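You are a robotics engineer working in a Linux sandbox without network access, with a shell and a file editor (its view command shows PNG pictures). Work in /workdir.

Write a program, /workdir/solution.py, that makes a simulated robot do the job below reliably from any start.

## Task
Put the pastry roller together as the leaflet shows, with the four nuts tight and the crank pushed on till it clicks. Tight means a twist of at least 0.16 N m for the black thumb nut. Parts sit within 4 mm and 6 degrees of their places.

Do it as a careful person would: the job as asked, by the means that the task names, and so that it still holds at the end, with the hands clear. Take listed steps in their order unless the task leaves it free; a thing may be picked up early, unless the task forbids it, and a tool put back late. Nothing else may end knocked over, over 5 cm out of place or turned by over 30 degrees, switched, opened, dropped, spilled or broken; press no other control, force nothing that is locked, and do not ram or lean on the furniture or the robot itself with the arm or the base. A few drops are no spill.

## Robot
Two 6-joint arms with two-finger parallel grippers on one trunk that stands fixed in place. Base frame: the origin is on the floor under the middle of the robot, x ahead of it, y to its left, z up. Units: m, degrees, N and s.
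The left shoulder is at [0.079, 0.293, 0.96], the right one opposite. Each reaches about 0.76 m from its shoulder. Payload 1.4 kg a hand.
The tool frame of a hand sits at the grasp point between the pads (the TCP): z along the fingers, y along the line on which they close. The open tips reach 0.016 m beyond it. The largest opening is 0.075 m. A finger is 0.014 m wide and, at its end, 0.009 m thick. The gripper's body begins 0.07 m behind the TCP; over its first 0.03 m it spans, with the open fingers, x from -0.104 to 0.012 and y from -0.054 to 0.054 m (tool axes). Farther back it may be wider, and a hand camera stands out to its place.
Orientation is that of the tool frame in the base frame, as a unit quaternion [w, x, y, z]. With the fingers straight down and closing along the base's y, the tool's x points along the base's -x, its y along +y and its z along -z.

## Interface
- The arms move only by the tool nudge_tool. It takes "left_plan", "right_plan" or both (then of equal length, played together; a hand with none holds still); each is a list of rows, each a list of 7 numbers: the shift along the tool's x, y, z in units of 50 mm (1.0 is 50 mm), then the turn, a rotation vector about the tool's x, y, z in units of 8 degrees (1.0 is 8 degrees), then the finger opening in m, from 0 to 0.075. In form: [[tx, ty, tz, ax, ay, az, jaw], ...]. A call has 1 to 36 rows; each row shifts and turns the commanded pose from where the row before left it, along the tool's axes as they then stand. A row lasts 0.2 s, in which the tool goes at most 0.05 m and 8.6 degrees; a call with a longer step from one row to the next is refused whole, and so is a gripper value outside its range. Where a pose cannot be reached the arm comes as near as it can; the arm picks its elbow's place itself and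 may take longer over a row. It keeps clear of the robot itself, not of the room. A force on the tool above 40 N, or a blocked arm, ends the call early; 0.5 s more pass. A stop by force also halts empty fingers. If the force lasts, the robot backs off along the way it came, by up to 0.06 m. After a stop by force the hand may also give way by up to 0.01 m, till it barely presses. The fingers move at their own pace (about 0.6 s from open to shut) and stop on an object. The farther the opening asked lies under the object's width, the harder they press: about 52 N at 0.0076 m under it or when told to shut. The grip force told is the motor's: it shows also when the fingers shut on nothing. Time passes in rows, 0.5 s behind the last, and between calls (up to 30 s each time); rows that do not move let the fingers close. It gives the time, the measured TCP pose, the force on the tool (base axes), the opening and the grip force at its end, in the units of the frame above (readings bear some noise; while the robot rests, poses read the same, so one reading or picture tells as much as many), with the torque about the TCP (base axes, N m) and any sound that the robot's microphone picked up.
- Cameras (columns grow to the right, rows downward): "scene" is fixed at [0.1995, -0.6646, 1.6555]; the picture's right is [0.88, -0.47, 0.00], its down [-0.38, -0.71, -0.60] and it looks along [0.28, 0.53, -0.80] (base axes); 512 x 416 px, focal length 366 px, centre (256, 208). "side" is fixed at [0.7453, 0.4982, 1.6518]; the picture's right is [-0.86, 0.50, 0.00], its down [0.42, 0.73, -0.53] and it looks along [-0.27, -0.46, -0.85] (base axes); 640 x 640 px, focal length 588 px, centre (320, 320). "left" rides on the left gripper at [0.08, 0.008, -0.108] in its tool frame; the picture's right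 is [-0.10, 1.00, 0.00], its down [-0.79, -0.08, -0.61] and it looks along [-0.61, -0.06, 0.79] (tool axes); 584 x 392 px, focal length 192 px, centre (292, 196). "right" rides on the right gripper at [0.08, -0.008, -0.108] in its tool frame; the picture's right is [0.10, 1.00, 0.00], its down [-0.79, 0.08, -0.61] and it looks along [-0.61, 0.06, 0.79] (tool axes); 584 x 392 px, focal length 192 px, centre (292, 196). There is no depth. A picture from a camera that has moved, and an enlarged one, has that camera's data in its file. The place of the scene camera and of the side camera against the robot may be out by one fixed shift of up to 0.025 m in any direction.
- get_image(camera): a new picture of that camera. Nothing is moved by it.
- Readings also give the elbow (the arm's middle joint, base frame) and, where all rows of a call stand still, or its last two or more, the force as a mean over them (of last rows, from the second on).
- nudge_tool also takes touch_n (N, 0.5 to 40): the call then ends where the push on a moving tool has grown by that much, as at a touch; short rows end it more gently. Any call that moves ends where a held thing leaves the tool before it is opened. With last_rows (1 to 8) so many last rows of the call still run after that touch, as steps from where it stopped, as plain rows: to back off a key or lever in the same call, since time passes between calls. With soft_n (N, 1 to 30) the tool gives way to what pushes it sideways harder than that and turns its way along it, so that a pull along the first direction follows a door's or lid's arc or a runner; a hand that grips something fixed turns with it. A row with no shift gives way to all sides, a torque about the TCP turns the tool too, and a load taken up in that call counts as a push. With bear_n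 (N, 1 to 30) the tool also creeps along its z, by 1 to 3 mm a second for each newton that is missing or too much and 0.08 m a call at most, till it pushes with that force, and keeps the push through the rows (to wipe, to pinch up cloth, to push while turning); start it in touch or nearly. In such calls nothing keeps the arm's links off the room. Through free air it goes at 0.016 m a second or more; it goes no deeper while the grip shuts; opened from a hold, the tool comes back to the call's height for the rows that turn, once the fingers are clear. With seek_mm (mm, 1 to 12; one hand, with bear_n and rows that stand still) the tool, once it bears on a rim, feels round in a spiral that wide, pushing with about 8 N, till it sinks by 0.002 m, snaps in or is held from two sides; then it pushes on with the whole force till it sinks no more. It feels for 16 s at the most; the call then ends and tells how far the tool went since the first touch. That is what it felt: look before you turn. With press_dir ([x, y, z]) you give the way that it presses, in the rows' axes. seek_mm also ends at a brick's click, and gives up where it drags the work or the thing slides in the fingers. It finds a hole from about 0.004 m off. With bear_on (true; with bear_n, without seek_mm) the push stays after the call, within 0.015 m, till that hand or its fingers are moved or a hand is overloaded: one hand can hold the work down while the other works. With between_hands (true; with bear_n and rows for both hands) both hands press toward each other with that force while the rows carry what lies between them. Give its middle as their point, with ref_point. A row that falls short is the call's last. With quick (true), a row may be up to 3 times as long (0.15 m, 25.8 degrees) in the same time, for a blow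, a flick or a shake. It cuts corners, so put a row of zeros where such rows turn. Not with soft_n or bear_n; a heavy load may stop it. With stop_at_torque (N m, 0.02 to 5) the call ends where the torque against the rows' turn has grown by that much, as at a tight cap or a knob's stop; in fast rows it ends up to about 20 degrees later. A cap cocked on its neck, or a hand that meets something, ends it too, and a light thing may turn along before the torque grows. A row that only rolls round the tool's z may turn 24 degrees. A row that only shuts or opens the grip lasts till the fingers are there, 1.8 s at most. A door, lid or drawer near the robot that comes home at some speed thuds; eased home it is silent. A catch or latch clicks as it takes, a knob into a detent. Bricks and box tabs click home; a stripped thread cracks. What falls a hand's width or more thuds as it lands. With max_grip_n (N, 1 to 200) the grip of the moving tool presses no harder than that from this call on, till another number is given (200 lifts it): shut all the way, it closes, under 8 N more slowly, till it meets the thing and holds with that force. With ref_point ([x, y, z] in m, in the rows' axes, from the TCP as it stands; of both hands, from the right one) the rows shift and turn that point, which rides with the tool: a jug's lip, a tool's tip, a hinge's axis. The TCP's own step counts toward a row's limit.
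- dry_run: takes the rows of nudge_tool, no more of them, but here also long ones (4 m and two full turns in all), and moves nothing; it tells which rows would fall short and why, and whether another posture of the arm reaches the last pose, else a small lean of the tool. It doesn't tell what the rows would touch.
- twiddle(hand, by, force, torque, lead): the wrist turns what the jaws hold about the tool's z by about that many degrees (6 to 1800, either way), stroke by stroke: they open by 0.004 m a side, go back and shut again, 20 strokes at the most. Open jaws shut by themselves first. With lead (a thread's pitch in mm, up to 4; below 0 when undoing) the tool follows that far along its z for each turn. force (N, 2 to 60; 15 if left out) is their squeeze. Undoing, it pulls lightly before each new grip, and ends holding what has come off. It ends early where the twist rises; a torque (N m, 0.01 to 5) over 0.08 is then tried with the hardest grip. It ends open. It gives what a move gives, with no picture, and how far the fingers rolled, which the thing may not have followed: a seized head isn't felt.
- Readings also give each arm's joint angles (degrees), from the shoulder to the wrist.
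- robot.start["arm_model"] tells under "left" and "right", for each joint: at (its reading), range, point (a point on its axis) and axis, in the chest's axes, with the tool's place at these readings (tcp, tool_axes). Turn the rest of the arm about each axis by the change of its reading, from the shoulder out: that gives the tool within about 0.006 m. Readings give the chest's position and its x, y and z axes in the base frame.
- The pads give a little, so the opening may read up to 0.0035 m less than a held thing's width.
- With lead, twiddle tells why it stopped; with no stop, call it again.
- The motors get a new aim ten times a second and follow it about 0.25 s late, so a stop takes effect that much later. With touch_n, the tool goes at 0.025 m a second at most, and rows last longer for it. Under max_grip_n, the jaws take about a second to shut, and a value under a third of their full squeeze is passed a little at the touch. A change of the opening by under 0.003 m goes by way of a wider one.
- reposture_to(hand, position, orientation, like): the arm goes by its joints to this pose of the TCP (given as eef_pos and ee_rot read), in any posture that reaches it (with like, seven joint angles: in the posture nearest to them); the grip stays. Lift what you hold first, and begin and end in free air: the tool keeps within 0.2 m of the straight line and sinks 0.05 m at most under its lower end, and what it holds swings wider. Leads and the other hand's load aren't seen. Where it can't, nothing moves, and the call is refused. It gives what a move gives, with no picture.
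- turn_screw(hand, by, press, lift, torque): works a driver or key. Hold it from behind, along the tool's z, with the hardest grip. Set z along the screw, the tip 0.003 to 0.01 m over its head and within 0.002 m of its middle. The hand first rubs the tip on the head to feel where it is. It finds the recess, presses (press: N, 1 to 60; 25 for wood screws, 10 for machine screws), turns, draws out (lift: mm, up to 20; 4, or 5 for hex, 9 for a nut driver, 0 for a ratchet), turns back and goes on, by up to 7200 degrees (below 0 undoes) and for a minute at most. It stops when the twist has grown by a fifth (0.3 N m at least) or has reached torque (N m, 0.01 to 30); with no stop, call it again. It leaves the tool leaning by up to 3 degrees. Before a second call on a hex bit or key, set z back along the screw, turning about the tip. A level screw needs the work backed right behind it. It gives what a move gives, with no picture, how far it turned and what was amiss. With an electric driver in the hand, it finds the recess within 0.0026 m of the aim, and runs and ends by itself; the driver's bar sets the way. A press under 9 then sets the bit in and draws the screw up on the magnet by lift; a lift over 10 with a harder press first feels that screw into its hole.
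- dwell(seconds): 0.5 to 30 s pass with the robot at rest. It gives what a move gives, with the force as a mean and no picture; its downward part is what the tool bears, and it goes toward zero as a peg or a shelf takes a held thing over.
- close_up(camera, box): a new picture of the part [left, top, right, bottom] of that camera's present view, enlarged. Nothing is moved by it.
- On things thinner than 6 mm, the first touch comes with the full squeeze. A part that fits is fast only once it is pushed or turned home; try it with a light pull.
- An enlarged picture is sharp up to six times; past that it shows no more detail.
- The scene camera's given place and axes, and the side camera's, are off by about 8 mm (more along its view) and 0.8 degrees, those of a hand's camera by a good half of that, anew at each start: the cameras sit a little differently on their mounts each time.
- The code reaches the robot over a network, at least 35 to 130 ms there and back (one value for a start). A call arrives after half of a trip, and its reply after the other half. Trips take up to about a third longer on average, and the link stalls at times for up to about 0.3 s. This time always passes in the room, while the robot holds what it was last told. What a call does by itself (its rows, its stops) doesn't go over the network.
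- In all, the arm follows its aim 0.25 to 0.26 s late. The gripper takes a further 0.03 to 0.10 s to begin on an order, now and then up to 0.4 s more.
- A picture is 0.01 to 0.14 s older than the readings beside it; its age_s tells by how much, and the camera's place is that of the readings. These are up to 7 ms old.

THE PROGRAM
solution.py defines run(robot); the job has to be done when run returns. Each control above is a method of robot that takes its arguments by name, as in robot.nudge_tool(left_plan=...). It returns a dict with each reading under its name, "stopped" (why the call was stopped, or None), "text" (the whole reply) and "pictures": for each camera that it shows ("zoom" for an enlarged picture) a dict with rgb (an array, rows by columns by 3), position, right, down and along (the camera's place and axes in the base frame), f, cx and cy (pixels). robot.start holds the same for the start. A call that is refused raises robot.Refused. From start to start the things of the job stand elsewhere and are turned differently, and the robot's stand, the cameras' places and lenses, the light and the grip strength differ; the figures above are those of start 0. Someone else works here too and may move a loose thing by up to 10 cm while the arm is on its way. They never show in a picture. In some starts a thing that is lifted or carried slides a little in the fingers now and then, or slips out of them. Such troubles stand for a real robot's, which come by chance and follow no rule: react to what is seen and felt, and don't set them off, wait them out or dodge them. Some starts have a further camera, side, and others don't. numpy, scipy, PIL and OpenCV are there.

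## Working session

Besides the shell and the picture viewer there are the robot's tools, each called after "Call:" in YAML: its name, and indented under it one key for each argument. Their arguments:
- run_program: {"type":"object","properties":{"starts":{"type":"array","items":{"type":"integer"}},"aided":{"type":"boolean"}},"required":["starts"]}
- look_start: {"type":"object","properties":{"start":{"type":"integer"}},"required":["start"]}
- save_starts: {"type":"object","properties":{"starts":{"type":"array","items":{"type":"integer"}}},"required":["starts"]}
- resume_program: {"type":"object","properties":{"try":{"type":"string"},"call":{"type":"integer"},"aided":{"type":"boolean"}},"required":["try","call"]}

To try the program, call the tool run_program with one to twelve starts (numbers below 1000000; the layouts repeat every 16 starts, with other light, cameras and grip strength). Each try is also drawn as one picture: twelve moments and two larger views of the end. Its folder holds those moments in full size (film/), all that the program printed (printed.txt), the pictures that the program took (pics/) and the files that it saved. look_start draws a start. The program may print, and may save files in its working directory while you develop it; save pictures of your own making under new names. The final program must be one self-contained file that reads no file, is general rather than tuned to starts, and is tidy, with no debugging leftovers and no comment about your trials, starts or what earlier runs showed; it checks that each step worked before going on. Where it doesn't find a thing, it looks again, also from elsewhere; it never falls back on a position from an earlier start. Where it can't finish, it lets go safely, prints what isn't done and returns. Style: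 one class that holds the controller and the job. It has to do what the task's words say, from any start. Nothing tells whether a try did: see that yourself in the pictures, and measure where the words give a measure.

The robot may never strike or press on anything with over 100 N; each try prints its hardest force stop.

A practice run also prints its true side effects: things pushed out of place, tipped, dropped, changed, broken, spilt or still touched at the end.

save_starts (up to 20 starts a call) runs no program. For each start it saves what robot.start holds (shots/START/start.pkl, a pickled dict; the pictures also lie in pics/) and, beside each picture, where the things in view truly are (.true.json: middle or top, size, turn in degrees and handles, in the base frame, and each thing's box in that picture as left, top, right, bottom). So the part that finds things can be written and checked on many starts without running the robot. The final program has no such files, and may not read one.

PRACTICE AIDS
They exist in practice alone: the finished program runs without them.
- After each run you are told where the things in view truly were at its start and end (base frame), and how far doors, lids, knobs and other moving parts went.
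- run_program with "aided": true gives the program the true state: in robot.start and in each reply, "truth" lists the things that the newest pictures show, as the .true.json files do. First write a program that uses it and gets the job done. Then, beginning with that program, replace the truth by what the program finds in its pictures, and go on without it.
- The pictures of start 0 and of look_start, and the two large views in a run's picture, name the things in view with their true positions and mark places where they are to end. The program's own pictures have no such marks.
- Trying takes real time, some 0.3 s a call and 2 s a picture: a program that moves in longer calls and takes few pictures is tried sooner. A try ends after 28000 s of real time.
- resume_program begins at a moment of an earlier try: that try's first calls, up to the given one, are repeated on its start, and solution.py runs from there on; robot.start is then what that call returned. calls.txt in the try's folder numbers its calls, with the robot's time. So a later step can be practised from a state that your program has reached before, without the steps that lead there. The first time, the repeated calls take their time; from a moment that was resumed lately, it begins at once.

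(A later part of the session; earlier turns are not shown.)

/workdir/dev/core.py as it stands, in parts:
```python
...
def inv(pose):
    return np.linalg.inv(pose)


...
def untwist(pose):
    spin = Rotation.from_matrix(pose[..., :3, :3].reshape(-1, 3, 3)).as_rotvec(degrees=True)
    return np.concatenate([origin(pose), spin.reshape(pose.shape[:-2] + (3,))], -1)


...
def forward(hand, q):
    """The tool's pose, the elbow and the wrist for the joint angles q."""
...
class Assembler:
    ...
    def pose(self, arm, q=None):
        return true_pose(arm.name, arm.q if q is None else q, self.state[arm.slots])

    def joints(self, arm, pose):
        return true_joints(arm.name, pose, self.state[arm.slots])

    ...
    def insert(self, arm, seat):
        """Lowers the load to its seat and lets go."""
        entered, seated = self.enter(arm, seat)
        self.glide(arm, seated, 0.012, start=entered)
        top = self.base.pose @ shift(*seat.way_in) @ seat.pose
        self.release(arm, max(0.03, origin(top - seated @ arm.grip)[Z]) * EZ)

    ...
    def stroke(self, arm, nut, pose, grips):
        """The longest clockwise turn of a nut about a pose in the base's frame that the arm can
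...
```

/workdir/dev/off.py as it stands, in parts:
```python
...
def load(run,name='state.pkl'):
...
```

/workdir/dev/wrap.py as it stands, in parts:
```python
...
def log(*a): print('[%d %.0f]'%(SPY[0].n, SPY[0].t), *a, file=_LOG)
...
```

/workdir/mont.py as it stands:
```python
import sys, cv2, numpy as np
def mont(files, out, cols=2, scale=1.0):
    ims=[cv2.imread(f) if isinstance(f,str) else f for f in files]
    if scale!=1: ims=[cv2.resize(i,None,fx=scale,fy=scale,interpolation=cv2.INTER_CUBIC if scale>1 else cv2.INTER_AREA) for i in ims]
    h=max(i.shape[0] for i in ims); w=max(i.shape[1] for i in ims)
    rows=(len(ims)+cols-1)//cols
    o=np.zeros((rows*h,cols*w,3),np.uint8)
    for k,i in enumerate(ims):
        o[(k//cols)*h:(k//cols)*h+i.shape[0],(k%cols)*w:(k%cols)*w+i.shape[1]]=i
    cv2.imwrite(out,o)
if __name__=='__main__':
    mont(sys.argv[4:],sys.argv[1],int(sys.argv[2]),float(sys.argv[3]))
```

```bash
cd /workdir; sed -n 95,225p src/a_geo.py; for d in runs/04[0-9]_* runs/05*_*; do k=${d##*start}; [ -f $d/log.txt ] && echo "$d L$((k%16)) $(grep -c SETBACK $d/log.txt) $(grep -E 'DUMP' $d/log.txt | tail -1) $(grep Stopped $d/printed.txt | cut -c1-70)"; done | sort -k2,2V
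```

```text
def scatter(radius, spacing):
    """Points that cover a disc evenly, from its middle outward; the middle comes twice."""
    k = np.r_[0, np.arange((2 * radius / spacing) ** 2)]
    return spacing / 2 * np.sqrt(k)[:, None] * turn(Z, 137.5 * k)[:, :2, 0]


def heading(pose):
    return np.degrees(np.arctan2(pose[..., 1, 0], pose[..., 0, 0]))


def around(pose, radius):
    """The square area (x0, x1, y0, y1) around a pose."""
    return (origin(pose)[:2, None] + [-radius, radius]).ravel()


def grid(*axes):
    return [a.ravel() for a in np.meshgrid(*axes, indexing="ij")]


def spread(shifts, turns, pose=np.eye(4), pivot=np.zeros(3)):
    """The covariance of a pose in its own axes, from deviations (mm, degrees) in outer axes."""
    back = np.kron(np.eye(2), pose[:3, :3].T)
    back[:3, 3:] = np.radians(np.cross(pivot, pose[:3, :3]).T)
    return back @ np.diag(np.r_[np.ones(3) * shifts * MM, np.ones(3) * turns] ** 2) @ back.T


def ramp(value, none, full):
    return np.clip((value - none) / (full - none), 0, 1)


# ---------------------------------------------------------------------------------- kinematics

SHOULDER = {hand: np.array([0.06, 0.3 * side, 0.96]) for hand, side in SIDE.items()}
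HIP, UPPER_ARM, FOREARM, WRIST, ELBOW_BEND = 0.02, 0.264, 0.2522, 0.074, 13.76
FLANGE_TO_TCP = shift(0.044, 0, 0.1663)
JOINT_LOW = np.array([-115, -80, 30, -87, -87, -117])
JOINT_HIGH = np.array([115, 116, 170, 87, 87, 117])
OVERRUN = np.array([2, 2, 5, 0.5, 0.5, 0.5])    # how far an aim may lie beyond these limits


def link_pitches(q):
    return np.cumsum(q[..., 1:4], -1) - [0, ELBOW_BEND, 0]


def friction(q):
    """How far each joint trails its aim; at the shoulder that grows with the arm's reach."""
    moment = np.abs(np.sin(np.radians(link_pitches(q))) @ [0.54, 0.315, 0.072])
    return np.array([0.2, 0.16 + moment, 0.48, 0.31, 0.33, 0.3])


def forward(hand, q):
    """The tool's pose, the elbow and the wrist for the joint angles q."""
    swing = shift(*SHOULDER[hand]) @ turn(Z, q[..., 0]) @ shift(HIP)
    links = swing[..., None, :, :] @ turn(Y, link_pitches(q))
    lengths = np.array([[UPPER_ARM], [FOREARM], [WRIST]])
    joints = origin(swing)[..., None, :] + np.cumsum(links[..., :3, 2] * lengths, -2)
    flange = links[..., 2, :, :] @ turn(X, q[..., 4]) @ turn(Z, q[..., 5])
    flange[..., :3, 3] = joints[..., 2, :]
    return flange @ FLANGE_TO_TCP, joints[..., 0, :], joints[..., 1, :]


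def to_polar(q):
    """Joint angles as swing, the wrist's radius and height, pitch and the last two joints."""
    pitch = link_pitches(q)
    radius = np.sin(np.radians(pitch[..., :2])) @ [UPPER_ARM, FOREARM]
    height = np.cos(np.radians(pitch[..., :2])) @ [UPPER_ARM, FOREARM]
    return np.stack([q[..., 0], radius, height, pitch[..., 2], q[..., 4], q[..., 5]], -1)


def from_polar(p):
    swing, radius, height, pitch, lean, roll = np.moveaxis(p, -1, 0)
    fold = (radius ** 2 + height ** 2 - UPPER_ARM ** 2 - FOREARM ** 2) / (2 * UPPER_ARM * FOREARM)
    fold = np.arccos(np.clip(fold, -1, 1))
    shoulder = np.degrees(np.arctan2(radius, height)
                          - np.arctan2(FOREARM * np.sin(fold), UPPER_ARM + FOREARM * np.cos(fold)))
    elbow = np.degrees(fold) + ELBOW_BEND
    return np.stack([swing, shoulder, elbow, pitch - shoulder - elbow, lean, roll], -1)


def backward(hand, pose):
    """The joint angles for a pose of the tool; beyond the joints' limits if it is out of reach."""
    flange = pose @ inv(FLANGE_TO_TCP)
    x, y, z = np.moveaxis(origin(flange) - SHOULDER[hand], -1, 0)
    swing = np.degrees(np.arctan2(y, x))
    m = turn(Z, -swing) @ flange
    pitch = np.arctan2(m[..., 0, 2], m[..., 2, 2]) % (2 * np.pi)
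    lean = np.arcsin(np.clip(-m[..., 1, 2], -1, 1))
    roll = np.arctan2(m[..., 1, 0], m[..., 1, 1])
    return from_polar(np.stack([swing, np.hypot(x, y) - HIP - WRIST * np.sin(pitch),
                                z - WRIST * np.cos(pitch), *np.degrees([pitch, lean, roll])], -1))


def slack(q):
    """How far the tightest joint is from its limit."""
    return np.minimum(q - JOINT_LOW, JOINT_HIGH - q).min(-1)


def leeway(q):
    """The slack of the joints; an arm that is almost stretched out has little."""
    return np.minimum(slack(q), (q[..., 2] - 28) / 2)


def hanging(yaw, pitch=0.0, roll=0.0):
    """A tool that points down, then leans away from its camera's side by the pitch."""
    return turn(Z, yaw) @ turn(Y, 180 - np.asarray(pitch)) @ turn(X, roll)


# An arm's errors: joint offsets, sag of three links, place of its foot, place of its tool.
ARM_ERRORS = np.r_[0.7, 1.0, 1.5, 2.5, 1.7, 2.2, 0.4, 0.4, 0.4,
                   7 * MM, 4 * MM, 4 * MM, 0.6, 0.8, 0.5, 3 * MM, 3 * MM, 3 * MM, 0.4, 0.4, 0.4]


def joint_errors(q, errors):
    sag = errors[..., 6:9] * np.sin(np.radians(link_pitches(q)))
    return errors[..., :6] + sag @ np.eye(6)[1:4]


def foot_error(hand, errors):
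    return shift(*SHOULDER[hand]) @ twist(errors[..., 9:15]) @ shift(*-SHOULDER[hand])


def true_pose(hand, q, errors):
    tool = forward(hand, q + joint_errors(q, errors))[0]
    return foot_error(hand, errors) @ tool @ twist(errors[..., 15:])


def true_joints(hand, pose, errors):
    q = backward(hand, inv(foot_error(hand, errors)) @ pose @ inv(twist(errors[15:])))
    return q - joint_errors(q - errors[:6], errors)


runs/044_start48 L0 0 [61 122] DUMP 0 
runs/045_start48 L0 1 [923 2032] DUMP 19 
runs/046_start64 L0 0 [873 1913] DUMP 19 
runs/051_start96 L0 8 [830 1935] DUMP 16 
runs/042_start33 L1 7 [256 367] DUMP 6 Stopped because no grasp for the middle bearing is within reach. Not f
runs/043_start33 L1 4 [887 1613] DUMP 17 
runs/051_start97 L1 1 [864 1874] DUMP 17 
runs/042_start34 L2 0 [61 122] DUMP 0 Stopped because row 22 steps farther than a row can; nothing moved. No
runs/043_start34 L2 6 [572 1199] DUMP 13 Stopped because no grasp for the nut is within reach. Not fitted: nut,
runs/044_start50 L2 0 [61 124] DUMP 0 
runs/046_start66 L2 0 [815 1686] DUMP 19 
runs/051_start98 L2 1 [836 1842] DUMP 17 
runs/047_start83 L3 1 [774 1588] DUMP 17 
runs/049_start83 L3 0  
runs/050_start83 L3 0  
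runs/040_start36 L4 0  
runs/041_start36 L4 0  
runs/047_start84 L4 0 [855 1723] DUMP 17 
runs/051_start100 L4 7 [841 1812] DUMP 16 Stopped because the crank is out of reach. Not done: 1 x crank
runs/040_start5 L5 0  
runs/047_start85 L5 1 [815 1759] DUMP 17 
runs/047_start86 L6 1 [811 1770] DUMP 17 
runs/047_start87 L7 0 [740 1586] DUMP 17 
runs/044_start56 L8 0 [62 127] DUMP 0 
runs/046_start72 L8 6 [752 1651] DUMP 18 Stopped because no grasp for the crank is within reach. Not done: cran
runs/047_start88 L8 9 [779 1698] DUMP 16 Stopped because the crank cannot be brought to its place. Not done: cr
runs/051_start104 L8 5 [957 1982] DUMP 17 
runs/042_start41 L9 0 [120 214] DUMP 2 Stopped because row 15 steps farther than a row can; nothing moved. No
runs/043_start41 L9 7 [276 434] DUMP 6 Stopped because no grasp for the middle bearing is within reach. Not f
runs/044_start57 L9 0 [62 132] DUMP 0 
runs/046_start73 L9 5 [508 1031] DUMP 12 Stopped because the nut is not where it was. Not done: nut, nut, nut, 
runs/047_start89 L9 9 [628 1357] DUMP 13 Stopped because no grasp for the nut is within reach. Not done: nut, p
runs/051_start105 L9 8 [769 1765] DUMP 15 Stopped because the base was not found. Not done: 1 x feed table, 1 x 
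runs/046_start58 L10 6 [587 1096] DUMP 12 Stopped because the base is not where it was. Not done: nut, nut, nut,
runs/047_start90 L10 19 [1279 2522] DUMP 16 Stopped because the crank is not where it was. Not done: crank
runs/049_start58 L10 0  
runs/049_start90 L10 0  
runs/050_start90 L10 0  
runs/051_start106 L10 9 [856 1711] DUMP 13 Stopped because no grasp for the nut is within reach. Not done: 1 x nu
runs/046_start59 L11 6 [715 1471] DUMP 113 Stopped because the arm did not get to where it had to go. Not done: p
runs/047_start91 L11 9 [720 1557] DUMP 16 Stopped because the crank is not on the base. Not done: crank
runs/051_start107 L11 7 [784 1674] DUMP 16 Stopped because the crank does not click. Not done: 1 x crank
runs/042_start44 L12 3 [338 519] DUMP 9 Stopped because row 14 steps farther than a row can; nothing moved. No
runs/043_start44 L12 9 [782 1527] DUMP 16 Stopped because the base is not where it was. Not fitted: crank
runs/047_start92 L12 5 [865 1887] DUMP 17 
runs/051_start108 L12 0 [788 1831] DUMP 17 
runs/042_start45 L13 0 [130 225] DUMP 2 Stopped because row 25 steps farther than a row can; nothing moved. No
runs/043_start45 L13 6 [730 1570] DUMP 16 Stopped because the crank does not sit in the hand as it should. Not f
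runs/044_start61 L13 0 [62 129] DUMP 0 
runs/046_start77 L13 2 [896 1904] DUMP 19 
runs/051_start93 L13 0 [815 1818] DUMP 17 
runs/051_start94 L14 2 [789 1790] DUMP 17 
runs/040_start47 L15 0  
runs/042_start63 L15 0  Stopped because row 1 steps farther than a row can; nothing moved. Not
runs/043_start63 L15 10 [831 1807] DUMP 16 Stopped because the crank cannot be brought to its place. Not fitted: 
runs/044_start79 L15 0 [62 131] DUMP 0 
runs/045_start79 L15 1 [836 1883] DUMP 19 
runs/051_start95 L15 14 [975 2494] DUMP 16 Stopped because the crank is out of reach. Not done: 1 x crank
```

```bash
cd /workdir; export OMP_NUM_THREADS=1; cat > dev/d28.py <<'E'
import sys; sys.path.insert(0,'dev')
from off import *
import re
def jac(name,q,point=None):
    T=forward(name,q)[0]; Ts=forward(name,q+np.eye(6)*0.01)[0]
    d=untwist(inv(T)@Ts)/np.radians(0.01); v=d[:,:3]@T[:3,:3].T; w=np.radians(d[:,3:])@T[:3,:3].T
    return np.c_[v,w]
if __name__=='__main__':
  X_,Y_=[],[]
  for run in glob.glob('runs/051_*'):
    J={int(r[0]):r for r in np.array([[float(x) for x in l.split()] for l in open(f'{run}/joints.txt')])}
    for l in open(f'{run}/log.txt'):
        m=re.match(r'\[(\d+) .*stroke.*T (\[.*?\]) F (\[.*?\])',l)
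        if m and int(m[1]) in J and J[int(m[1])][2]:
            r=J[int(m[1])]; T,F=np.array(eval(m[2])),np.array(eval(m[3])); aim,q=r[17:23],r[23:29]
            tau=jac(['left','right'][int(r[1])],q)@np.r_[F,T]; X_.append(np.radians(q-aim)); Y_.append(tau)
  X_,Y_=np.array(X_),np.array(Y_); print(len(X_))
  for i in range(6):
    A=np.c_[X_[:,i],np.ones(len(X_))]; k=np.linalg.lstsq(A,Y_[:,i],rcond=None)[0]; print(i,k,'res',np.std(Y_[:,i]-A@k),'sd',np.std(Y_[:,i]),np.degrees(np.std(X_[:,i])))
E
python3 dev/d28.py; for r in 104 97 98 93 94 108 107; do echo == $r; grep -E "PUSH|PICK crank|release crank" runs/051_start$r/log.txt | cut -c1-170; done
```

```text
545
0 [30.64 -0.12] res 0.32750499422997303 sd 0.3509318086333154 0.23571159892730426
1 [ 1.51 -0.1 ] res 0.44992544621760283 sd 0.45042047585000616 0.8003288745228428
2 [15.41 -0.27] res 0.560441254334331 sd 0.6266973719163491 1.0425872528004767
3 [-7.37 -0.16] res 0.4830671466736389 sd 0.488556687990949 0.5675680348934468
4 [5.   0.02] res 0.1129146474602734 sd 0.13135224051505917 0.7690891834895304
5 [8.03 0.13] res 0.11129975167571787 sd 0.1862390880896597 1.0658008365607217
== 104
[864 1849] PICK crank right cost 24.1 skew 0 gap 40 tool [ 436.8 -623.3  773.5 -179.7  168.5] grip [10.  -2.3 13.7]
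[872 1864]   release crank [ 250.    65.7   16.8 -102.2    2. ]
[879 1883] PICK crank left cost 14.2 skew 0 gap 71 tool [ 363.9   28.5  764.2 -105.7  161.6] grip [39.5 55.3 11.7]
[950 1964] PUSH True 18 mm F [7.28 2.56 0.8 ]
[951 1966]   release crank [84.6 -0.1 72.4 -0.5  8.4]
== 97
[815 1806] PICK crank right cost 11.9 skew 0 gap 40 tool [ 494.8 -420.3  767.8 -176.4  176.6] grip [10.  -1.2 10.9]
[822 1820]   release crank [233.7  50.5  15.4 -74.5   2. ]
[828 1830] PICK crank right cost 8.3 skew 0 gap 71 tool [ 465.5 -343.1  766.3  105.1  175.9] grip [39.5 48.8 11.9]
[859 1866] PUSH True 12 mm F [ 4.22 -1.86 -0.8 ]
[860 1868]   release crank [87.7 -0.7 77.6 -0.5 15. ]
== 98
[786 1776] PICK crank right cost 13.3 skew 0 gap 40 tool [ 493.9 -466.8  770.9  179.9  175.4] grip [10.  -1.2 10.9]
[795 1791]   release crank [233.6  29.1  19.7 -88.4   1.8]
[801 1801] PICK crank right cost 11.0 skew 0 gap 71 tool [ 483.5 -408.   769.3  104.8  168.5] grip [39.5 50.7 11.7]
[831 1834] PUSH True 12 mm F [ 3.32  0.56 -0.1 ]
[832 1836]   release crank [87.1 -0.6 76.5  0.1 22.3]
== 93
[771 1733] PICK crank right cost 13.5 skew 0 gap 71 tool [ 486.8 -597.3  765.8 -177.6  162.1] grip [39.5 49.6 11.3]
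[779 1758]   release crank [-114.9 -244.1   17.9 -178.3    1.8]
[785 1770] PICK crank right cost 8.2 skew 0 gap 71 tool [ 421.6 -514.   766.   120.2  176.1] grip [39.5 48.8 11.9]
[810 1806] PUSH True 6 mm F [ 6.3   1.39 -0.8 ]
[811 1807]   release crank [85.3  0.4 77.3  0.7 22. ]
== 94
[769 1760] PICK crank right cost 7.1 skew 0 gap 71 tool [ 485.2 -548.5  767.7 -178.3  168.7] grip [39.5 47.7 11.7]
[784 1781] PUSH True 12 mm F [ 3.54  0.97 -0.6 ]
[785 1783]   release crank [86.4  0.5 77.2  0.1 29.6]
== 108
[738 1741] PICK crank right cost 14.6 skew 0 gap 40 tool [ 403.2 -409.5  769.8 -178.7  175.6] grip [10. -0. 11.]
[746 1755]   release crank [-270.7 -122.8   17.   -97.2    2.1]
[752 1771] PICK crank right cost 13.4 skew 0 gap 71 tool [ 449.6 -302.8  764.8 -105.   151.2] grip [39.5 53.4 11.3]
[781 1813] PUSH True 24 mm F [ 8.15 -0.64 -1.7 ]
[782 1815]   release crank [86.1  0.3 73.1  0.5 15. ]
== 107
[788 1703] PICK crank right cost 15.8 skew 0 gap 40 tool [ 498.9 -264.6  767.2 -178.7  177.1] grip [10. -0. 11.]
[797 1719]   release crank [231.   82.3  21.5 -97.6   2. ]
[803 1730] PICK crank right cost 13.4 skew 0 gap 71 tool [ 498.8 -190.1  763.5   89.5  159.4] grip [39.5 52.3 11.7]
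[833 1761] PUSH False 30 mm F [ 7.62 -2.57  1.7 ]
[834 1763]   release crank [92.9 -1.4 73.6 -2.9 51.5]
[851 1834] PICK crank right cost 29.5 skew 0 gap 40 tool [453.3 -95.6 782.8 -76.6 163.5] grip [10.  -6.4 11.4]
[859 1850]   release crank [286.2  74.7  18.1 -82.5   1.9]
[865 1862] PICK crank right cost 16.7 skew 0 gap 71 tool [ 511.9 -256.2  765.3  103.5  152. ] grip [39.5 53.4 11.3]
[886 1886] PUSH False 30 mm F [ 6.75 -3.68  1.5 ]
[887 1888]   release crank [91.5 -2.1 74.6 -2.5 51.6]
[904 1951] PICK crank right cost 37.1 skew 0 gap 40 tool [464.7 -95.3 781.7 -61.  156.3] grip [10.  -6.4 11.4]
[914 1970]   release crank [305.8  88.3  19.3 -82.6   2.1]
[920 1986] PICK crank right cost 18.7 skew 0 gap 71 tool [ 528.2 -272.6  766.   104.4  167.4] grip [39.5 54.2 11.9]
[951 2021] PUSH False 30 mm F [ 8.09 -4.26  3.  ]
[952 2023]   release crank [91.4 -1.6 74.7 -4.2 52.4]
[969 2081] PICK crank right cost 45.8 skew 8 gap 41 tool [485.5 -97.7 777.4 131.3 179. ] grip [10.  -1.2 13.9]
[976 2097]   release crank [256.7  63.   17.3 -83.    2.2]
[985 2121] PICK crank right cost 22.2 skew 0 gap 71 tool [ 496.3 -224.6  766.1  105.3  166.8] grip [39.5 54.2 11.9]
[1024 2164] PUSH False 30 mm F [ 8.51 -5.63  3.2 ]
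[1025 2166]   release crank [90.9 -1.1 73.4 -3.4 51.6]
[1042 2228] PICK crank right cost 52.8 skew 0 gap 40 tool [472.4 -92.9 782.2 -64.8 162.5] grip [10.  -6.4 11.4]
[1051 2246]   release crank [286.5  58.5  18.6 -83.1   2.1]
[1057 2264] PICK crank right cost 22.2 skew 0 gap 71 tool [ 495.4 -257.4  766.1  103.1  152.3] grip [39.5 53.4 11.3]
[1116 2343] PUSH False 30 mm F [ 7.97 -5.06  2.6 ]
[1117 2344]   release crank [90.  -3.9 75.3 -2.9 44.4]
[1134 2374] PUSH False 54 mm F [ 5.94 -2.33  1.3 ]
[1152 2405] PUSH False 54 mm F [ 6.89 -2.05  1.9 ]
[1169 2434] PUSH False 54 mm F [ 6.11 -1.84  2.1 ]
[1186 2463] PUSH False 54 mm F [ 5.55 -1.46  1.  ]
[1203 2490] PUSH False 54 mm F [ 6.45 -3.8   0.5 ]
[1221 2517] PUSH False 54 mm F [ 6.24 -2.36  2.6 ]
[1240 2546] PUSH False 54 mm F [ 3.53 -0.78 -0.2 ]
[1256 2574] PUSH False 54 mm F [ 4.94 -2.99  1.9 ]
[1272 2604] PUSH False 54 mm F [ 2.76 -0.48  0.9 ]
[1288 2634] PUSH False 54 mm F [ 5.63 -1.67  2.3 ]
[1307 2665] PUSH False 54 mm F [ 4.59 -1.84  1.7 ]
[1323 2694] PUSH False 54 mm F [ 4.86 -2.88  1.3 ]
```

```bash
cd /workdir; export OMP_NUM_THREADS=1; cat > /tmp/t.py <<'E'
import sys; sys.path.insert(0,'dev')
from d28 import *
for run in sorted(glob.glob('runs/051_*')):
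    J={int(r[0]):r for r in np.array([[float(x) for x in l.split()] for l in open(f'{run}/joints.txt')])}
    s=load(run[5:],sorted(glob.glob(run+'/s1[0-9].pkl'))[-1].split('/')[-1])
    for l in open(f'{run}/log.txt'):
        m=re.match(r'\[(\d+) .*PUSH (\w+) (\d+) mm F \[(.*?)\]',l)
        if m and int(m[1]) in J and int(m[3]):
            r=J[int(m[1])]; F=s.base.pose[:3,:3]@np.array(m[4].split(),float); aim,q=r[17:23],r[23:29]; name=['left','right'][int(r[1])]
            A=jac(name,q); print(run[9:],m[1],m[2][0],m[3],'q',q.round(),'q-aim',q-aim,'JtF',A[:,:3]@F,'F',m[4])
E
python3 /tmp/t.py; grep -rn "torque" runs/051_start107/log.txt | head -2; grep -n "stiff" -i dev/*.py notes* 2>/dev/null | head
```

```text
start104 950 T 18 q [-71.  50.  74.  48. -23. 112.] q-aim [ 0.4  -0.49  0.39  3.59  0.7  -1.42] JtF [ 0.94  0.62  2.08  1.57 -0.22 -0.32] F 7.28 2.56 0.8 
start107 833 F 30 q [38. 30. 96. 22. 20. 25.] q-aim [-1.92 -1.26  0.64  4.05  3.55 -1.5 ] JtF [-2.75 -0.22  1.39  1.2   1.04 -0.34] F  7.62 -2.57  1.7 
start107 886 F 30 q [37. 35. 86. 34. 15. 25.] q-aim [-1.82 -1.35  1.05  3.36  3.25 -1.4 ] JtF [-2.14 -0.09  1.54  1.42  0.79 -0.3 ] F  6.75 -3.68  1.5 
start107 951 F 30 q [ 40.  27. 105.   9.  26.  24.] q-aim [-1.77 -1.72  1.51  3.21  3.31 -1.32] JtF [-2.59 -0.64  1.59  1.3   1.13 -0.37] F  8.09 -4.26  3.  
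start107 1024 F 30 q [ 39.  28. 104.  11.  24.  23.] q-aim [-1.66 -1.38  0.62  4.29  2.88 -1.36] JtF [-2.5  -0.59  1.97  1.59  1.1  -0.38] F  8.51 -5.63  3.2 
start107 1116 F 30 q [35. 41. 75. 45. 12. 26.] q-aim [-2.   -1.33  0.59  3.59  3.11 -2.09] JtF [-2.41 -0.44  1.65  1.85  0.87 -0.36] F  7.97 -5.06  2.6 
start107 1134 F 54 q [29. 51. 68. 62. -7. 90.] q-aim [-1.66 -1.51  0.62  1.93  2.55 -0.58] JtF [-1.89  0.02  1.    1.02  0.68 -0.19] F  5.94 -2.33  1.3 
start107 1152 F 54 q [29. 51. 69. 62. -6. 90.] q-aim [-1.76 -1.72  1.55  1.12  3.05 -0.55] JtF [-2.34 -0.24  0.89  1.05  0.8  -0.2 ] F  6.89 -2.05  1.9 
start107 1169 F 54 q [29. 51. 69. 62. -6. 90.] q-aim [-1.56 -1.83  1.08  1.82  2.62 -0.45] JtF [-2.05 -0.39  0.7   0.94  0.68 -0.18] F  6.11 -1.84  2.1 
start107 1186 F 54 q [ 28.  61.  51.  68. -16.  29.] q-aim [-1.75 -1.39  0.37  1.77  2.45 -1.52] JtF [-1.95  0.    0.65  0.79  0.65 -0.23] F  5.55 -1.46  1.  
start107 1203 F 54 q [ 28.  60.  52.  67. -16.  29.] q-aim [-1.81 -2.03  2.    0.83  2.46 -1.42] JtF [-1.78  0.56  1.44  1.34  0.69 -0.29] F  6.45 -3.8   0.5 
start107 1221 F 54 q [ 28.  61.  50.  69. -16.  29.] q-aim [-1.72 -0.78 -0.19  2.81  2.36 -1.65] JtF [-2.02 -0.56  0.6   1.11  0.6  -0.25] F  6.24 -2.36  2.6 
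start107 1240 F 54 q [ 24.  54.  68.  57. -23.  71.] q-aim [-1.58 -0.61  0.41 -0.19  2.52 -0.5 ] JtF [-1.29  0.33  0.55  0.36  0.45 -0.11] F  3.53 -0.78 -0.2 
start107 1256 F 54 q [ 31.  54.  62.  57. -14.   2.] q-aim [-1.62 -1.25  1.09  1.36  2.07 -1.17] JtF [-1.34 -0.2   0.94  1.16  0.43 -0.12] F  4.94 -2.99  1.9 
start107 1272 F 54 q [ 24.  55.  68.  57. -23.  71.] q-aim [-1.59 -0.69  0.24  0.07  1.94 -0.73] JtF [-1.04 -0.23  0.15  0.27  0.25 -0.08] F  2.76 -0.48  0.9 
start107 1288 F 54 q [ 32.  53.  62.  57. -14.   2.] q-aim [-1.5  -1.51  1.23  1.46  2.32 -1.28] JtF [-1.92 -0.51  0.58  0.94  0.61 -0.17] F  5.63 -1.67  2.3 
start107 1307 F 54 q [ 31.  53.  62.  58. -14.   2.] q-aim [-1.45 -1.67  1.32  1.46  2.2  -1.08] JtF [-1.46 -0.29  0.63  0.87  0.47 -0.13] F  4.59 -1.84  1.7 
start107 1323 F 54 q [ 32.  54.  62.  58. -14.   2.] q-aim [-1.6  -1.03  0.62  1.97  2.35 -1.1 ] JtF [-1.33  0.05  1.04  1.12  0.46 -0.13] F  4.86 -2.88  1.3 
start108 781 T 24 q [  66.   32.   97.   48.    9. -109.] q-aim [ 0.95  1.02 -0.37 -3.16 -0.82 -0.48] JtF [ 1.24 -0.24 -2.26 -1.8  -0.41 -0.36] F  8.15 -0.64 -1.7 
start93 810 T 6 q [ 37.  59.  59.  61.  15. -80.] q-aim [-0.02  0.76 -0.9  -1.1  -0.28 -0.81] JtF [ 0.75 -0.59 -1.65 -1.44 -0.14 -0.27] F  6.3   1.39 -0.8 
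start94 784 T 12 q [-2. 50. 78. 64.  0. -4.] q-aim [-0.97  0.28  0.23 -0.61  0.7  -1.7 ] JtF [-1.24  0.01 -0.32 -0.33  0.57 -0.16] F  3.54  0.97 -0.6 
start97 859 T 12 q [14. 65. 45. 79. -2. 16.] q-aim [-1.03 -1.66  2.03 -0.97  0.88 -1.94] JtF [-1.51  0.75  0.88  0.6   0.62 -0.19] F  4.22 -1.86 -0.8 
start98 831 T 12 q [10. 68. 39. 78.  2. -4.] q-aim [-1.15  1.11 -0.13 -0.18  0.48 -1.83] JtF [-1.47 -0.07 -0.17 -0.18  0.55 -0.15] F  3.32  0.56 -0.1 
380:[431 813]    STOPPED nudge_tool stopped in row 19 (left hand): the torque grew by the amount asked; the commanded pose is now the measured one
441:[527 1064]    STOPPED nudge_tool stopped in row 15 (left hand): the torque grew by the amount asked; the commanded pose is now the measured one
dev/core.py:668:    mean, stiffness = pose if mean is None else mean, inv(covariance)
dev/core.py:704:            pull += stiffness @ untwist(inv(pose) @ mean)
dev/core.py:705:            pose = pose @ twist(np.linalg.solve(information + stiffness, pull))
```

```bash
cd /workdir; cat runs/051_start104/printed.txt | head; dev/L 051_start104 715 850 "settle|shut|glide|inspect|base " | cut -c1-150 | head -70
```

```text
[117] the lower bearing is not where it was
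[765] the pan does not go in
[792] the pan does not sit at its place
[801] the pan does not sit at its place
[815] the fingers did not close on the pan
[717 1599] stroke SLOW 70 (5, True) T [-0.03, -0.23, 0.38] F [-2.7, 0.1, 0.2] gap 26.1
[720 1601] SEATED nut [-0.8 0.1 1.4 -0.2 0.3 0. ] merits [0.63 0.63]
[720 1601] DUMP 14
[720 1601] STEP 14 pan
[723 1608] sight pan pic 723 merit 0.72 score 0.72 share 0.94 moved [-1.8 1.5 -2.9 1.3 -0.3 0.2] 
[723 1608] PICK pan right cost 4.9 skew 0 gap 23 tool [572.4 -332.2 767.9 -85. 172.3] grip [1.2 25.5 24.9]
[743 1630] ENTER True aim [-0. 78. 15. -0. 0.] at [-0.3 74.8 23.7 -0.2 0.5] F [0.09 2.04 11.89]
[744 1632] ENTER True aim [0.2 79.9 15. -0. 0. ] at [-0.3 77.2 23.4 -0.2 0.5] F [-1.66 1.05 10.6 ]
[745 1634] ENTER True aim [-0.6 81.2 15. -0. 0. ] at [-0.2 78.4 23.1 -0.4 0.4] F [-0.69 1.59 10. ]
[746 1636] ENTER True aim [0.1 79. 15. -0. 0. ] at [1.5 75.2 23. -0.1 0.6] F [0.26 0.64 9.4 ]
[750 1640] ENTER True aim [0.4 83. 15. -0. 0. ] at [-0.1 82.8 22.1 -0.2 0.3] F [-0.65 1.08 11.5 ]
[751 1642] ENTER True aim [-2.4 79. 15. -0. 0. ] at [-2. 77.3 20.5 -0.1 0.5] F [-0.19 2. 11.9 ]
[752 1645] ENTER True aim [2. 78.1 15. -0. 0. ] at [1.7 77.3 20.7 -0.3 0.3] F [0.67 0.74 10. ]
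[753 1647] ENTER True aim [-0.7 81.9 15. -0. 0. ] at [-0.1 78.8 20.8 -0.2 1. ] F [0.09 0.31 9.8 ]
[754 1650] ENTER True aim [-1.8 77.5 15. -0. 0. ] at [-2.7 76.6 20.8 0.1 0.3] F [-1.58 1.73 11.8 ]
[755 1652] ENTER True aim [3.6 80.6 15. -0. 0. ] at [3.8 79.1 20.5 -0.1 0.7] F [-0.74 0.87 9.4 ]
[759 1655] ENTER True aim [-3.3 80.9 15. -0. 0. ] at [-2.2 79.2 20.9 -0.1 0.4] F [-0.06 1.21 10.7 ]
[760 1658] ENTER True aim [1. 76.2 15. -0. 0. ] at [2.6 74.5 21.6 -0. 0.7] F [-1.2 0.05 9.3 ]
[761 1660] ENTER True aim [-0. 83.4 15. -0. 0. ] at [-1.8 81.8 21.6 -0.3 0.7] F [0.84 1.16 11.8 ]
[762 1662] ENTER True aim [-3.1 77.5 15. -0. 0. ] at [-1.7 75.4 20.9 0.2 0.6] F [0.06 2.72 11.2 ]
[763 1665] ENTER True aim [3.6 79. 15. -0. 0. ] at [5. 77.2 21.2 -0.2 0.7] F [-0.24 0.8 10.6 ]
[764 1668] ENTER True aim [-3.7 83.5 15. -0. 0. ] at [-4.9 82.3 21.8 0.3 0.6] F [0.61 1.85 10.5 ]
[765 1668] SETBACK the pan does not go in
[768 1683] release pan [278.3 55.8 5.4 -131.8 0.4]
[771 1685] sight pan pic 771 merit 0.80 score 0.80 share 0.93 moved [7.5 -2.3 1.4 0. 0.7 0.2] 
[771 1685] STEP 14 pan
[774 1691] sight pan pic 774 merit 0.66 score 0.67 share 0.93 moved [-0. 0.8 -1.2 1.5 -1.5 -0. ] 
[774 1691] PICK pan right cost 3.7 skew 0 gap 23 tool [310.5 -9.7 770.6 135.2 178.3] grip [-0. -25.5 25. ]
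[787 1709] ENTER True aim [-0. 78. 15. 180. 0.] at [0.4 75.8 15.6 -179.7 0.2] F [0.18 0.41 0.4 ]
[788 1709] ENTER True aim [-0. 78. 15. 180. 0.] at [0.4 76.3 15.6 -179.7 0.1] F [0.27 0.62 0. ]
[789 1710] release pan [0.4 75. 15.5 -179.8 0.2]
[792 1712] SEATED pan [2.7 4.6 13.7 0.2 1.8 -0.3] merits [0.59 0.58 0.85 0.85 0.82 0.39 0.33 0.35]
[792 1712] SETBACK the pan does not sit at its place
[799 1726] search pan 3 [286.9 -260.6 760.2 87.4 0.8] 0.73
[799 1726] REFIND pan [283.3 -260. 770.6 86.6 1.8] -> [286.1 -260.9 757.2 88. 2.5] 
[799 1726] STEP 14 pan
[801 1734] SEATED pan [0. 1.8 6.5 2.7 -0.5 0.1] merits [0.45 0.68 0.71 0.64 0.61 0.38 0.24 0.18]
[801 1734] SETBACK the pan does not sit at its place
[807 1744] search pan 3 [287.7 -266.3 790.9 86.3 176.8] 0.65
[807 1744] REFIND pan [285.7 -262.7 763.3 87. 2.7] -> [284.1 -262.8 760.5 87.3 4. ] 
[807 1744] STEP 14 pan
[810 1756] sight pan pic 810 merit 0.74 score 0.74 share 0.98 moved [1. -3.8 -1.1 -4. 0.1 -0.2] 
[810 1756] PICK pan right cost 10.8 skew 0 gap 23 tool [262.2 -263.9 783.5 -92.8 158.1] grip [-3.4 25.5 24.3]
[815 1764] SETBACK the fingers did not close on the pan
[821 1777] search pan 3 [282.8 -258.4 766.2 88.2 6.9] 0.70
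[821 1777] REFIND pan [287.8 -262. 759.1 87.2 0.6] -> [284.9 -261.3 756. 87.6 3.1] 
[821 1777] STEP 14 pan
[824 1788] sight pan pic 824 merit 0.78 score 0.78 share 0.97 moved [1. -1.8 2.8 -3.5 0.9 -0.4] 
[824 1788] PICK pan right cost 11.2 skew 0 gap 23 tool [261. -261.7 789.1 -92.6 164.7] grip [-2.3 25.5 30.7]
[835 1801] ENTER True aim [-0. 78. 15. -0. 0.] at [0.2 77. 16.6 0.2 0.5] F [-0.33 0.69 1.8 ]
[836 1801] ENTER True aim [-0. 78. 15. -0. 0.] at [0.2 77. 16.6 0.2 0.5] F [0.34 -0.68 1.7 ]
[837 1802] release pan [0.7 77.2 17.1 0.4 0.5]
[840 1804] SEATED pan [0.2 -1.5 1.4 -0.2 -0.1 0.1] merits [0.72 0.52 0.54 0.57 0.22 0.24 0.25 0.28]
[840 1804] DUMP 15
[840 1804] STEP 15 feed table
[843 1812] sight feed table pic 843 merit 0.72 score 0.72 share 1.00 moved [0.2 1. -4.6 0.4 0.1 -0.2] 
[843 1812] PICK feed table right cost 3.3 skew 0 gap 74 tool [483.9 -526.2 830.4 -159.5 164.8] grip [-2.3 0. 85.7]
```

```bash
cd /workdir; cat runs/051_start95/printed.txt | head -20; dev/L 051_start95 150 345 "settle|shut|inspect|base |ENTER" | cut -c1-150 | head -70; cat runs/051_start94/printed.txt;  dev/L 051_start94 700 770 "settle|shut|glide" | cut -c1-150 | head -50
```

```text
[172] the fingers did not close on the lower bearing
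[203] the lower bearing does not sit in the hand as it should
[267] the fingers did not get to the lower bearing
[276] the fingers did not get to the lower bearing
[296] the fingers did not get to the lower bearing
[319] the fingers did not get to the lower bearing
[339] the fingers did not get to the lower bearing
[1014] the crank is out of reach
[1018] the crank is out of reach
[1022] the crank is out of reach
[1026] the crank is out of reach
[1032] the crank is out of reach
[1036] the crank is out of reach
[1040] the crank is out of reach
Stopped because the crank is out of reach. Not done: 1 x crank
[152 308] sight lower bearing pic 152 merit 0.70 score 0.70 share 1.00 moved [1.9 6.4 3.1 0.5 -1.1 -0.2] 
[162 329] search lower bearing 3 [669.5 101.1 738.5 8.2 1.6] 0.70
[162 329] REFIND lower bearing [654.2 114.3 740. 177.4 1.1] -> [669.9 101.2 738. 7.9 2.7] 
[165 356] sight lower bearing pic 165 merit 0.71 score 0.71 share 1.00 moved [-1.8 -2.6 1.8 0.2 1.5 -0.1] 
[165 356] PICK lower bearing left cost 31.5 skew 45 gap 71 tool [666.7 74.2 765. 141.6 135.2] grip [0. -21.6 25.4]
[172 374] SETBACK the fingers did not close on the lower bearing
[178 389] search lower bearing 3 [668.4 98.7 739.5 -174.2 1.8] 0.69
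[178 389] REFIND lower bearing [668.4 98.4 739.7 7.8 1.2] -> [669.6 98.5 737.6 -174.7 2.6] 
[178 389] STEP 3 lower bearing
[178 389] DRAG lower bearing [669.6 98.5 737.6 -174.7 2.6]
[181 405] sight lower bearing pic 181 merit 0.65 score 0.65 share 1.00 moved [1.4 0.3 2. -0. -1.1 -0.3] 
[192 426] search lower bearing 3 [663. 110.5 738.9 -173.1 1.8] 0.69
[192 426] REFIND lower bearing [653.2 124. 739.6 -175. 1.5] -> [662.5 112.3 741.9 -172.9 2.4] 
[195 456] sight lower bearing pic 195 merit 0.69 score 0.69 share 1.00 moved [-0.4 5.8 -2.7 0.2 -2. -0.8] 
[195 456] PICK lower bearing left cost 34.1 skew 38 gap 59 tool [656.5 138.1 765.4 120. 142. ] grip [-0. -33.5 26.1]
[196 466] glide True off [-2.7 1.1 -5.1 0.4 0.5 -0.4] F [3.5, -1.3, 0.1]
[202 473] glide True off [-9.5 2.6 -14.2 1.5 2.2 -0.7] F [0.3, -0.5, -0.5]
[203 473] SETBACK the lower bearing does not sit in the hand as it should
[204 475] STOPPED nudge_tool stopped in row 1 (left hand): the held thing left the tool; the commanded pose is now the measured one
[204 475] glide False off [5.7 -1.1 -17.7 -1.2 -1.4 0.6] F [1.1, 0.1, 0.4]
[206 484] release lower bearing [20.3 -311.1 6.2 34.6 0.1]
[209 487] sight lower bearing pic 209 merit 0.01 score 0.02 share 1.00 moved [-1.4 4.9 0.8 0.9 0.4 -0.8] FAILED
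[215 500] search lower bearing 3
[240 542] search lower bearing 12 [668.9 118. 735.3 37.5 2.5] 0.61 [665.7 131.8 760.1 111.3 91.5] 0.49 [610.6 -247.8 772.8 -19.3 87.5] 0.33
[247 587] search lower bearing 3 [671.1 114.6 733.7 37. 4.6] 0.68
[247 587] REFIND lower bearing [400. 75. 745.4 -150. 0. ] -> [668.9 116. 738.4 37. 1.2] 
[247 587] STEP 3 lower bearing
[247 587] DRAG lower bearing [668.9 116. 738.4 37. 1.2]
[250 612] sight lower bearing pic 250 merit 0.76 score 0.76 share 1.00 moved [-0.7 -0.3 1.2 0.1 -0.7 0. ] 
[250 612] sight middle bearing pic 250 merit 0.57 score 0.78 share 0.26 moved [-4.9 -7.7 3.5 0.4 0.5 -0.3] 
[251 615] glide True off [-3.5 0.1 -5. -0.9 0.1 0.4] F [-3.5, 0.8, -0.2]
[260 634] search lower bearing 3 [644.8 126.7 738. 38.4 1.2] 0.69
[260 634] REFIND lower bearing [642.6 130.4 739.6 37. 1.8] -> [644.5 128.8 739.6 38.2 2.1] 
[263 665] sight lower bearing pic 263 merit 0.66 score 0.66 share 1.00 moved [-2. -3.2 0. 0.9 1.5 -0.1] 
[263 665] sight cap pic 263 merit 0.74 score 0.75 share 1.00 moved [-11.1 -6.5 1.6 -0.7 1. -1.5] 
[263 665] sight middle bearing pic 263 merit 0.27 score 0.32 share 0.58 moved [-10.6 3.9 0.7 -0.1 -0. -1.8] FAILED
[263 665] PICK lower bearing left cost 30.3 skew 0 gap 34 tool [624.2 150.9 762.7 127.7 143.4] grip [0. 33.5 22.6]
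[266 679] glide True off [21.9 -4.5 31.3 -3. -4.4 2.3] F [-1.7, 2.0, 6.4]
[267 680] glide True off [-20.8 1.7 -25.8 2.9 4. -1.9] F [-0.7, 0.1, -0.5]
[267 680] SETBACK the fingers did not get to the lower bearing
[268 682] glide True off [-4. -0. -9.2 0.7 1. -0.4] F [-0.9, 0.6, -0.3]
[268 682] STEP 3 lower bearing
[271 700] sight lower bearing pic 271 merit 0.72 score 0.72 share 1.00 moved [-0.5 0.9 -0.7 -0.1 -0.1 0.2] 
[271 700] sight middle bearing pic 271 merit 0.15 score 0.18 share 0.50 moved [6. -2.8 4.3 -2.6 -1. 1.1] FAILED
[271 700] PICK lower bearing left cost 29.6 skew 15 gap 48 tool [631.7 138.7 762.4 143. 150.7] grip [0. 18.5 23.3]
[272 713] glide True off [4.2 -0.2 9.1 -0.4 -0.7 0.1] F [-1.4, 0.8, 0.1]
[273 714] glide True off [-2.4 0.2 -5.8 0.2 0.4 -0. ] F [-3.4, 1.5, 0.7]
[274 715] glide True off [4.9 -1.5 9.9 -0.5 -1. 0.2] F [2.0, 0.0, -0.7]
[275 716] glide True off [11. -4.1 16.9 -1.2 -3.1 0.6] F [-4.4, 0.7, 6.0]
[276 718] glide True off [-13. 3.7 -16.7 1.2 3.2 -0.6] F [-4.8, 0.9, -0.6]
[276 718] SETBACK the fingers did not get to the lower bearing
[276 718] STEP 3 lower bearing
[276 718] DRAG lower bearing [644. 125.5 738.8 38.4 1. ]
[279 746] sight lower bearing pic 279 merit 0.55 score 0.56 share 1.00 moved [2.2 -0.1 2.3 -0.9 -0.5 -0.4] 
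[279 746] sight middle bearing pic 279 merit 0.29 score 0.38 share 0.66 moved [-1.5 1.8 0.2 2. 1.3 -6.1] FAILED
[290 767] search lower bearing 3 [677.8 108.3 733.7 39.7 5.3] 0.67
[290 767] REFIND lower bearing [660.7 100.7 741.2 38. 1.3] -> [675.9 111.6 738.3 39.7 2.3] 
[293 798] sight lower bearing pic 293 merit 0.64 score 0.64 share 1.00 moved [-1.1 -1.4 1. 0.5 1.1 0.1] 
[293 798] sight middle bearing pic 293 merit 0.30 score 0.37 share 0.42 moved [-4.5 2.4 0.4 -0.3 0.7 0.6] FAILED
[293 798] PICK lower bearing left cost 34.0 skew 45 gap 71 tool [660.4 120.9 761.2 173.7 135. ] grip [0. 20.4 21.9]
[295 806] glide True off [11.2 -1.8 18.5 0.3 -3.1 -0.6] F [-3.0, 1.6, 2.0]
[296 808] glide True off [-9.7 3.4 -18.6 -0.4 3. 0.6] F [-2.4, 1.2, -0.2]
[296 808] SETBACK the fingers did not get to the lower bearing
[297 809] STEP 3 lower bearing
[297 809] DRAG lower bearing [676. 109.9 739.3 39.8 1.1]
[300 826] sight lower bearing pic 300 merit 0.62 score 0.63 share 1.00 moved [-1. 0.7 0.1 0.1 0.2 0.1] 
[300 826] sight middle bearing pic 300 merit 0.19 score 0.26 share 0.34 moved [2.8 4.8 2.3 0.4 -0.6 -1.1] FAILED
[301 829] glide True off [-3.1 0.7 -5.9 -0.2 0.6 0.1] F [-0.6, 1.6, 0.4]
[302 830] glide True off [3.1 -1.3 3.9 0.2 -0.4 -0.2] F [-4.1, 2.4, 0.7]
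[311 847] search lower bearing 3 [651.4 119.3 734.6 39.8 4.8] 0.67
[717] the fingers did not get to the feed table
[729] the feed table does not sit in the hand as it should
[701 1626] inspect pan pic 701 merit 0.79 score 0.79 share 0.72 gap 1.5 moved [0.2 0.1 -0.1 0.2 -0.2 -0.2] 
[702 1626] base right pic 702 score 0.60 share 0.32 innov [0.4 0.1 0.3 -0.1 -0.3 0.3] -> [358.87 -206.36 739.76 -87.91] 
[703 1628] ENTER True aim [0. 78. 15. -0. 0.] at [0.5 76.3 16.3 0. 0.4] F [0.39 -0.42 2.2 ]
[704 1629] ENTER True aim [0. 78. 15. -0. 0.] at [0.5 76.3 16.3 0. 0.4] F [0.39 -0.32 1.5 ]
[705 1630] release pan [0.6 76.4 16.5 0.2 0.6]
[708 1632] base right pic 708 score 0.56 share 0.41 innov [0.7 0.2 1.2 -0.1 -0.3 0.2] -> [359.03 -206.38 739.75 -87.86] 
[708 1632] SEATED pan [-0.5 1.1 1.8 -1.2 0.1 -0.1] merits [0.82 0.82 0.7 0.68 0.54 0.33 0.4 0.32]
[708 1632] DUMP 15
[708 1632] STEP 15 feed table
[711 1640] sight feed table pic 711 merit 0.56 score 0.60 share 1.00 moved [-0.5 -0.8 -2.3 -0.5 0. -0.2] 
[711 1640] PICK feed table right cost 9.5 skew 8 gap 75 tool [586.9 -188.3 824.8 110.1 155.9] grip [3.4 -0. 85.3]
[717 1648] SETBACK the fingers did not get to the feed table
[717 1648] STEP 15 feed table
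[720 1658] sight feed table pic 720 merit 0.66 score 0.70 share 1.00 moved [0.4 -1.3 1.7 -0.1 -0.7 -0.2] 
[720 1658] PICK feed table right cost 12.7 skew 16 gap 75 tool [596.7 -211.5 826.7 -64.6 162. ] grip [-21.2 0. 85.9]
[727 1667] inspect feed table pic 727 merit 0.39 score 0.40 share 0.75 gap 51.3 moved [4.1 -1.6 -9.7 2.1 -2.3 -0.6] 
[729 1674] inspect feed table pic 729 merit 0.34 score 0.36 share 0.70 gap 51.3 moved [17.9 -1. -5. 0.3 -3.5 1.1] FAILED
[729 1674] SETBACK the feed table does not sit in the hand as it should
[731 1686] release feed table [-157.7 106.6 13.6 88. 0.3]
[734 1688] sight feed table pic 734 merit 0.12 score 0.14 share 1.00 moved [6. 3.5 -0.3 0.7 -0.2 -1.1] FAILED
[740 1698] search feed table 3 [465.7 -10.9 738.3 0.9 0.2] 0.65
[740 1698] REFIND feed table [460. -45. 739.7 -0. 0. ] -> [467.7 -10.9 735.4 0.6 0.7] 
[740 1698] STEP 15 feed table
[744 1715] sight feed table pic 744 merit 0.59 score 0.64 share 0.94 moved [-3.4 -3.2 2.5 -0. 0.7 0.2] 
[744 1715] PICK feed table left cost 4.8 skew 0 gap 74 tool [460. -14.7 822.6 -179.5 150.1] grip [-4.5 0. 84.8]
[752 1725] inspect feed table pic 752 merit 0.65 score 0.69 share 0.95 gap 52.6 moved [0.4 -0.1 -0.4 -0.2 0.3 0.1] 
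[754 1732] inspect feed table pic 754 merit 0.68 score 0.68 share 0.94 gap 52.6 moved [0.3 0.1 -0. 0.1 -0.3 0.2] 
[755 1732] base left pic 755 score 0.58 share 0.28 innov [0. 0.1 -0.2 -0.1 0.1 -0. ] -> [359.17 -206.52 739.63 -87.87] 
[758 1735] inspect feed table pic 758 merit 0.67 score 0.67 share 0.94 gap 52.6 moved [0.1 0.1 -0.2 0. -0. -0.1] 
[759 1735] base left pic 759 score 0.59 share 0.28 innov [0.3 -1.1 -0.1 -0.1 0.1 -0. ] -> [358.98 -206.59 739.69 -87.87] 
[760 1737] ENTER True aim [-0. -77.7 15.7 0. 0. ] at [-0.6 -76.9 17.4 -0. 0.2] F [-0.9 -0.07 -0.3 ]
[761 1738] ENTER True aim [-0. -77.7 15.7 0. 0. ] at [-0.6 -76.9 17.4 -0. 0.2] F [0.88 -0.73 -1.3 ]
[762 1739] release feed table [-0.3 -77.7 17.5 -0. 0.3]
[765 1741] base left pic 765 score 0.51 share 0.35 innov [1.1 -1.7 0.7 -0.2 0. -0.1] -> [358.76 -206.73 739.71 -87.91] 
[765 1741] SEATED feed table [-0.2 1.3 -1.3 -0.5 0.3 0. ] merits [0.52 0.5 0.37 0.31 0.32 0.32 0.32 0.28]
[765 1741] DUMP 16
[765 1741] STEP 16 crank
[769 1760] sight crank pic 769 merit 0.55 score 0.55 share 1.00 moved [-3. -2.6 0.2 -1.1 -0.3 -0.2] 
[769 1760] PICK crank right cost 7.1 skew 0 gap 71 tool [485.2 -548.5 767.7 -178.3 168.7] grip [39.5 47.7 11.7]
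```

```bash
cd /workdir; R=runs/051_start104; dev/L 051_start104 723 742 "settle|shut|glide"; dev/L 051_start104 774 792 "settle|shut|glide"; ls $R | grep -E "o07(2[3-9]|3|7|8|9)"; python3 mont.py /tmp/m.jpg 3 1.0 $(ls $R/o07{2[3-9],3[0-9]}_*.jpg 2>/dev/null| head -3) $R/o0771_sight.jpg $(ls $R/o078[0-9]_hand.jpg | tail -1) $R/o0792_seat.jpg
```

```text
[723 1608] sight pan pic 723 merit 0.72 score 0.72 share 0.94 moved [-1.8 1.5 -2.9 1.3 -0.3 0.2] 
[723 1608] PICK pan right cost 4.9 skew 0 gap 23 tool [572.4 -332.2 767.9 -85. 172.3] grip [1.2 25.5 24.9]
[729 1615] inspect pan pic 729 merit 0.72 score 0.72 share 0.72 gap 1.6 moved [1. -0.1 1. -0.5 0.7 -0.2] 
[731 1622] inspect pan pic 731 merit 0.74 score 0.74 share 0.70 gap 1.6 moved [0. -0. -0.5 -0.2 -0.1 0.4] 
[732 1622] base right pic 732 score 0.59 share 0.35 innov [0.7 0.6 -0.9 0.3 0.1 -0. ] -> [364.8 -267.13 742.69 87.14] 
[734 1624] inspect pan pic 734 merit 0.77 score 0.77 share 0.70 gap 1.6 moved [4. 0.4 -0.4 0.3 -2.3 -0.7] 
[735 1624] base right pic 735 score 0.61 share 0.27 innov [0.4 -0. -0.8 0.3 0.1 0. ] -> [364.86 -267.09 742.36 87.13] 
[737 1625] inspect pan pic 737 merit 0.70 score 0.70 share 0.70 gap 1.6 moved [0.4 0.2 -0.5 0. -0.1 -0.2] 
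[738 1625] base right pic 738 score 0.52 share 0.27 innov [0.5 0.7 -0.8 0.3 0.2 -0.1] -> [364.84 -266.92 742.14 87.07] 
[740 1627] inspect pan pic 740 merit 0.74 score 0.74 share 0.72 gap 1.6 moved [3.8 0.3 0. 0.7 -2.3 -0.4] 
[741 1627] base right pic 741 score 0.53 share 0.24 innov [1.1 0.6 -0.5 0.2 0.1 0.1] -> [364.75 -266.71 742. 87.08] 
[774 1691] sight pan pic 774 merit 0.66 score 0.67 share 0.93 moved [-0. 0.8 -1.2 1.5 -1.5 -0. ] 
[774 1691] PICK pan right cost 3.7 skew 0 gap 23 tool [310.5 -9.7 770.6 135.2 178.3] grip [-0. -25.5 25. ]
[780 1699] inspect pan pic 780 merit 0.75 score 0.75 share 0.64 gap 1.5 moved [-2.7 0.2 1.4 0.6 1. 0. ] 
[782 1705] inspect pan pic 782 merit 0.70 score 0.70 share 0.64 gap 1.5 moved [0.1 -0.1 -0.2 0.1 0.3 -0.1] 
[783 1705] base right pic 783 score 0.48 share 0.36 innov [-0.8 -2. 0.1 -0. -0. -0.2] -> [365.33 -267.01 741.99 86.98] 
[785 1706] inspect pan pic 785 merit 0.71 score 0.71 share 0.64 gap 1.5 moved [0.1 -0.1 -0.3 0.1 -0.1 0.1] 
[786 1706] base right pic 786 score 0.48 share 0.31 innov [-0.1 -1.3 -0.1 -0. 0. -0.1] -> [365.53 -267.05 741.92 86.95] 
[787 1709] ENTER True aim [-0. 78. 15. 180. 0.] at [0.4 75.8 15.6 -179.7 0.2] F [0.18 0.41 0.4 ]
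[788 1709] ENTER True aim [-0. 78. 15. 180. 0.] at [0.4 76.3 15.6 -179.7 0.1] F [0.27 0.62 0. ]
[789 1710] release pan [0.4 75. 15.5 -179.8 0.2]
[792 1712] base right pic 792 score 0.54 share 0.31 innov [-0.7 -0.6 0.2 -0. 0. -0.2] -> [365.63 -267.17 741.91 86.88] 
[792 1712] SEATED pan [2.7 4.6 13.7 0.2 1.8 -0.3] merits [0.59 0.58 0.85 0.85 0.82 0.39 0.33 0.35]
[792 1712] SETBACK the pan does not sit at its place
o0723_sight.jpg
o0729_hand.jpg
o0731_hand.jpg
o0734_hand.jpg
o0737_hand.jpg
o0771_sight.jpg
o0774_sight.jpg
o0780_hand.jpg
o0782_hand.jpg
o0785_hand.jpg
o0792_seat.jpg
```

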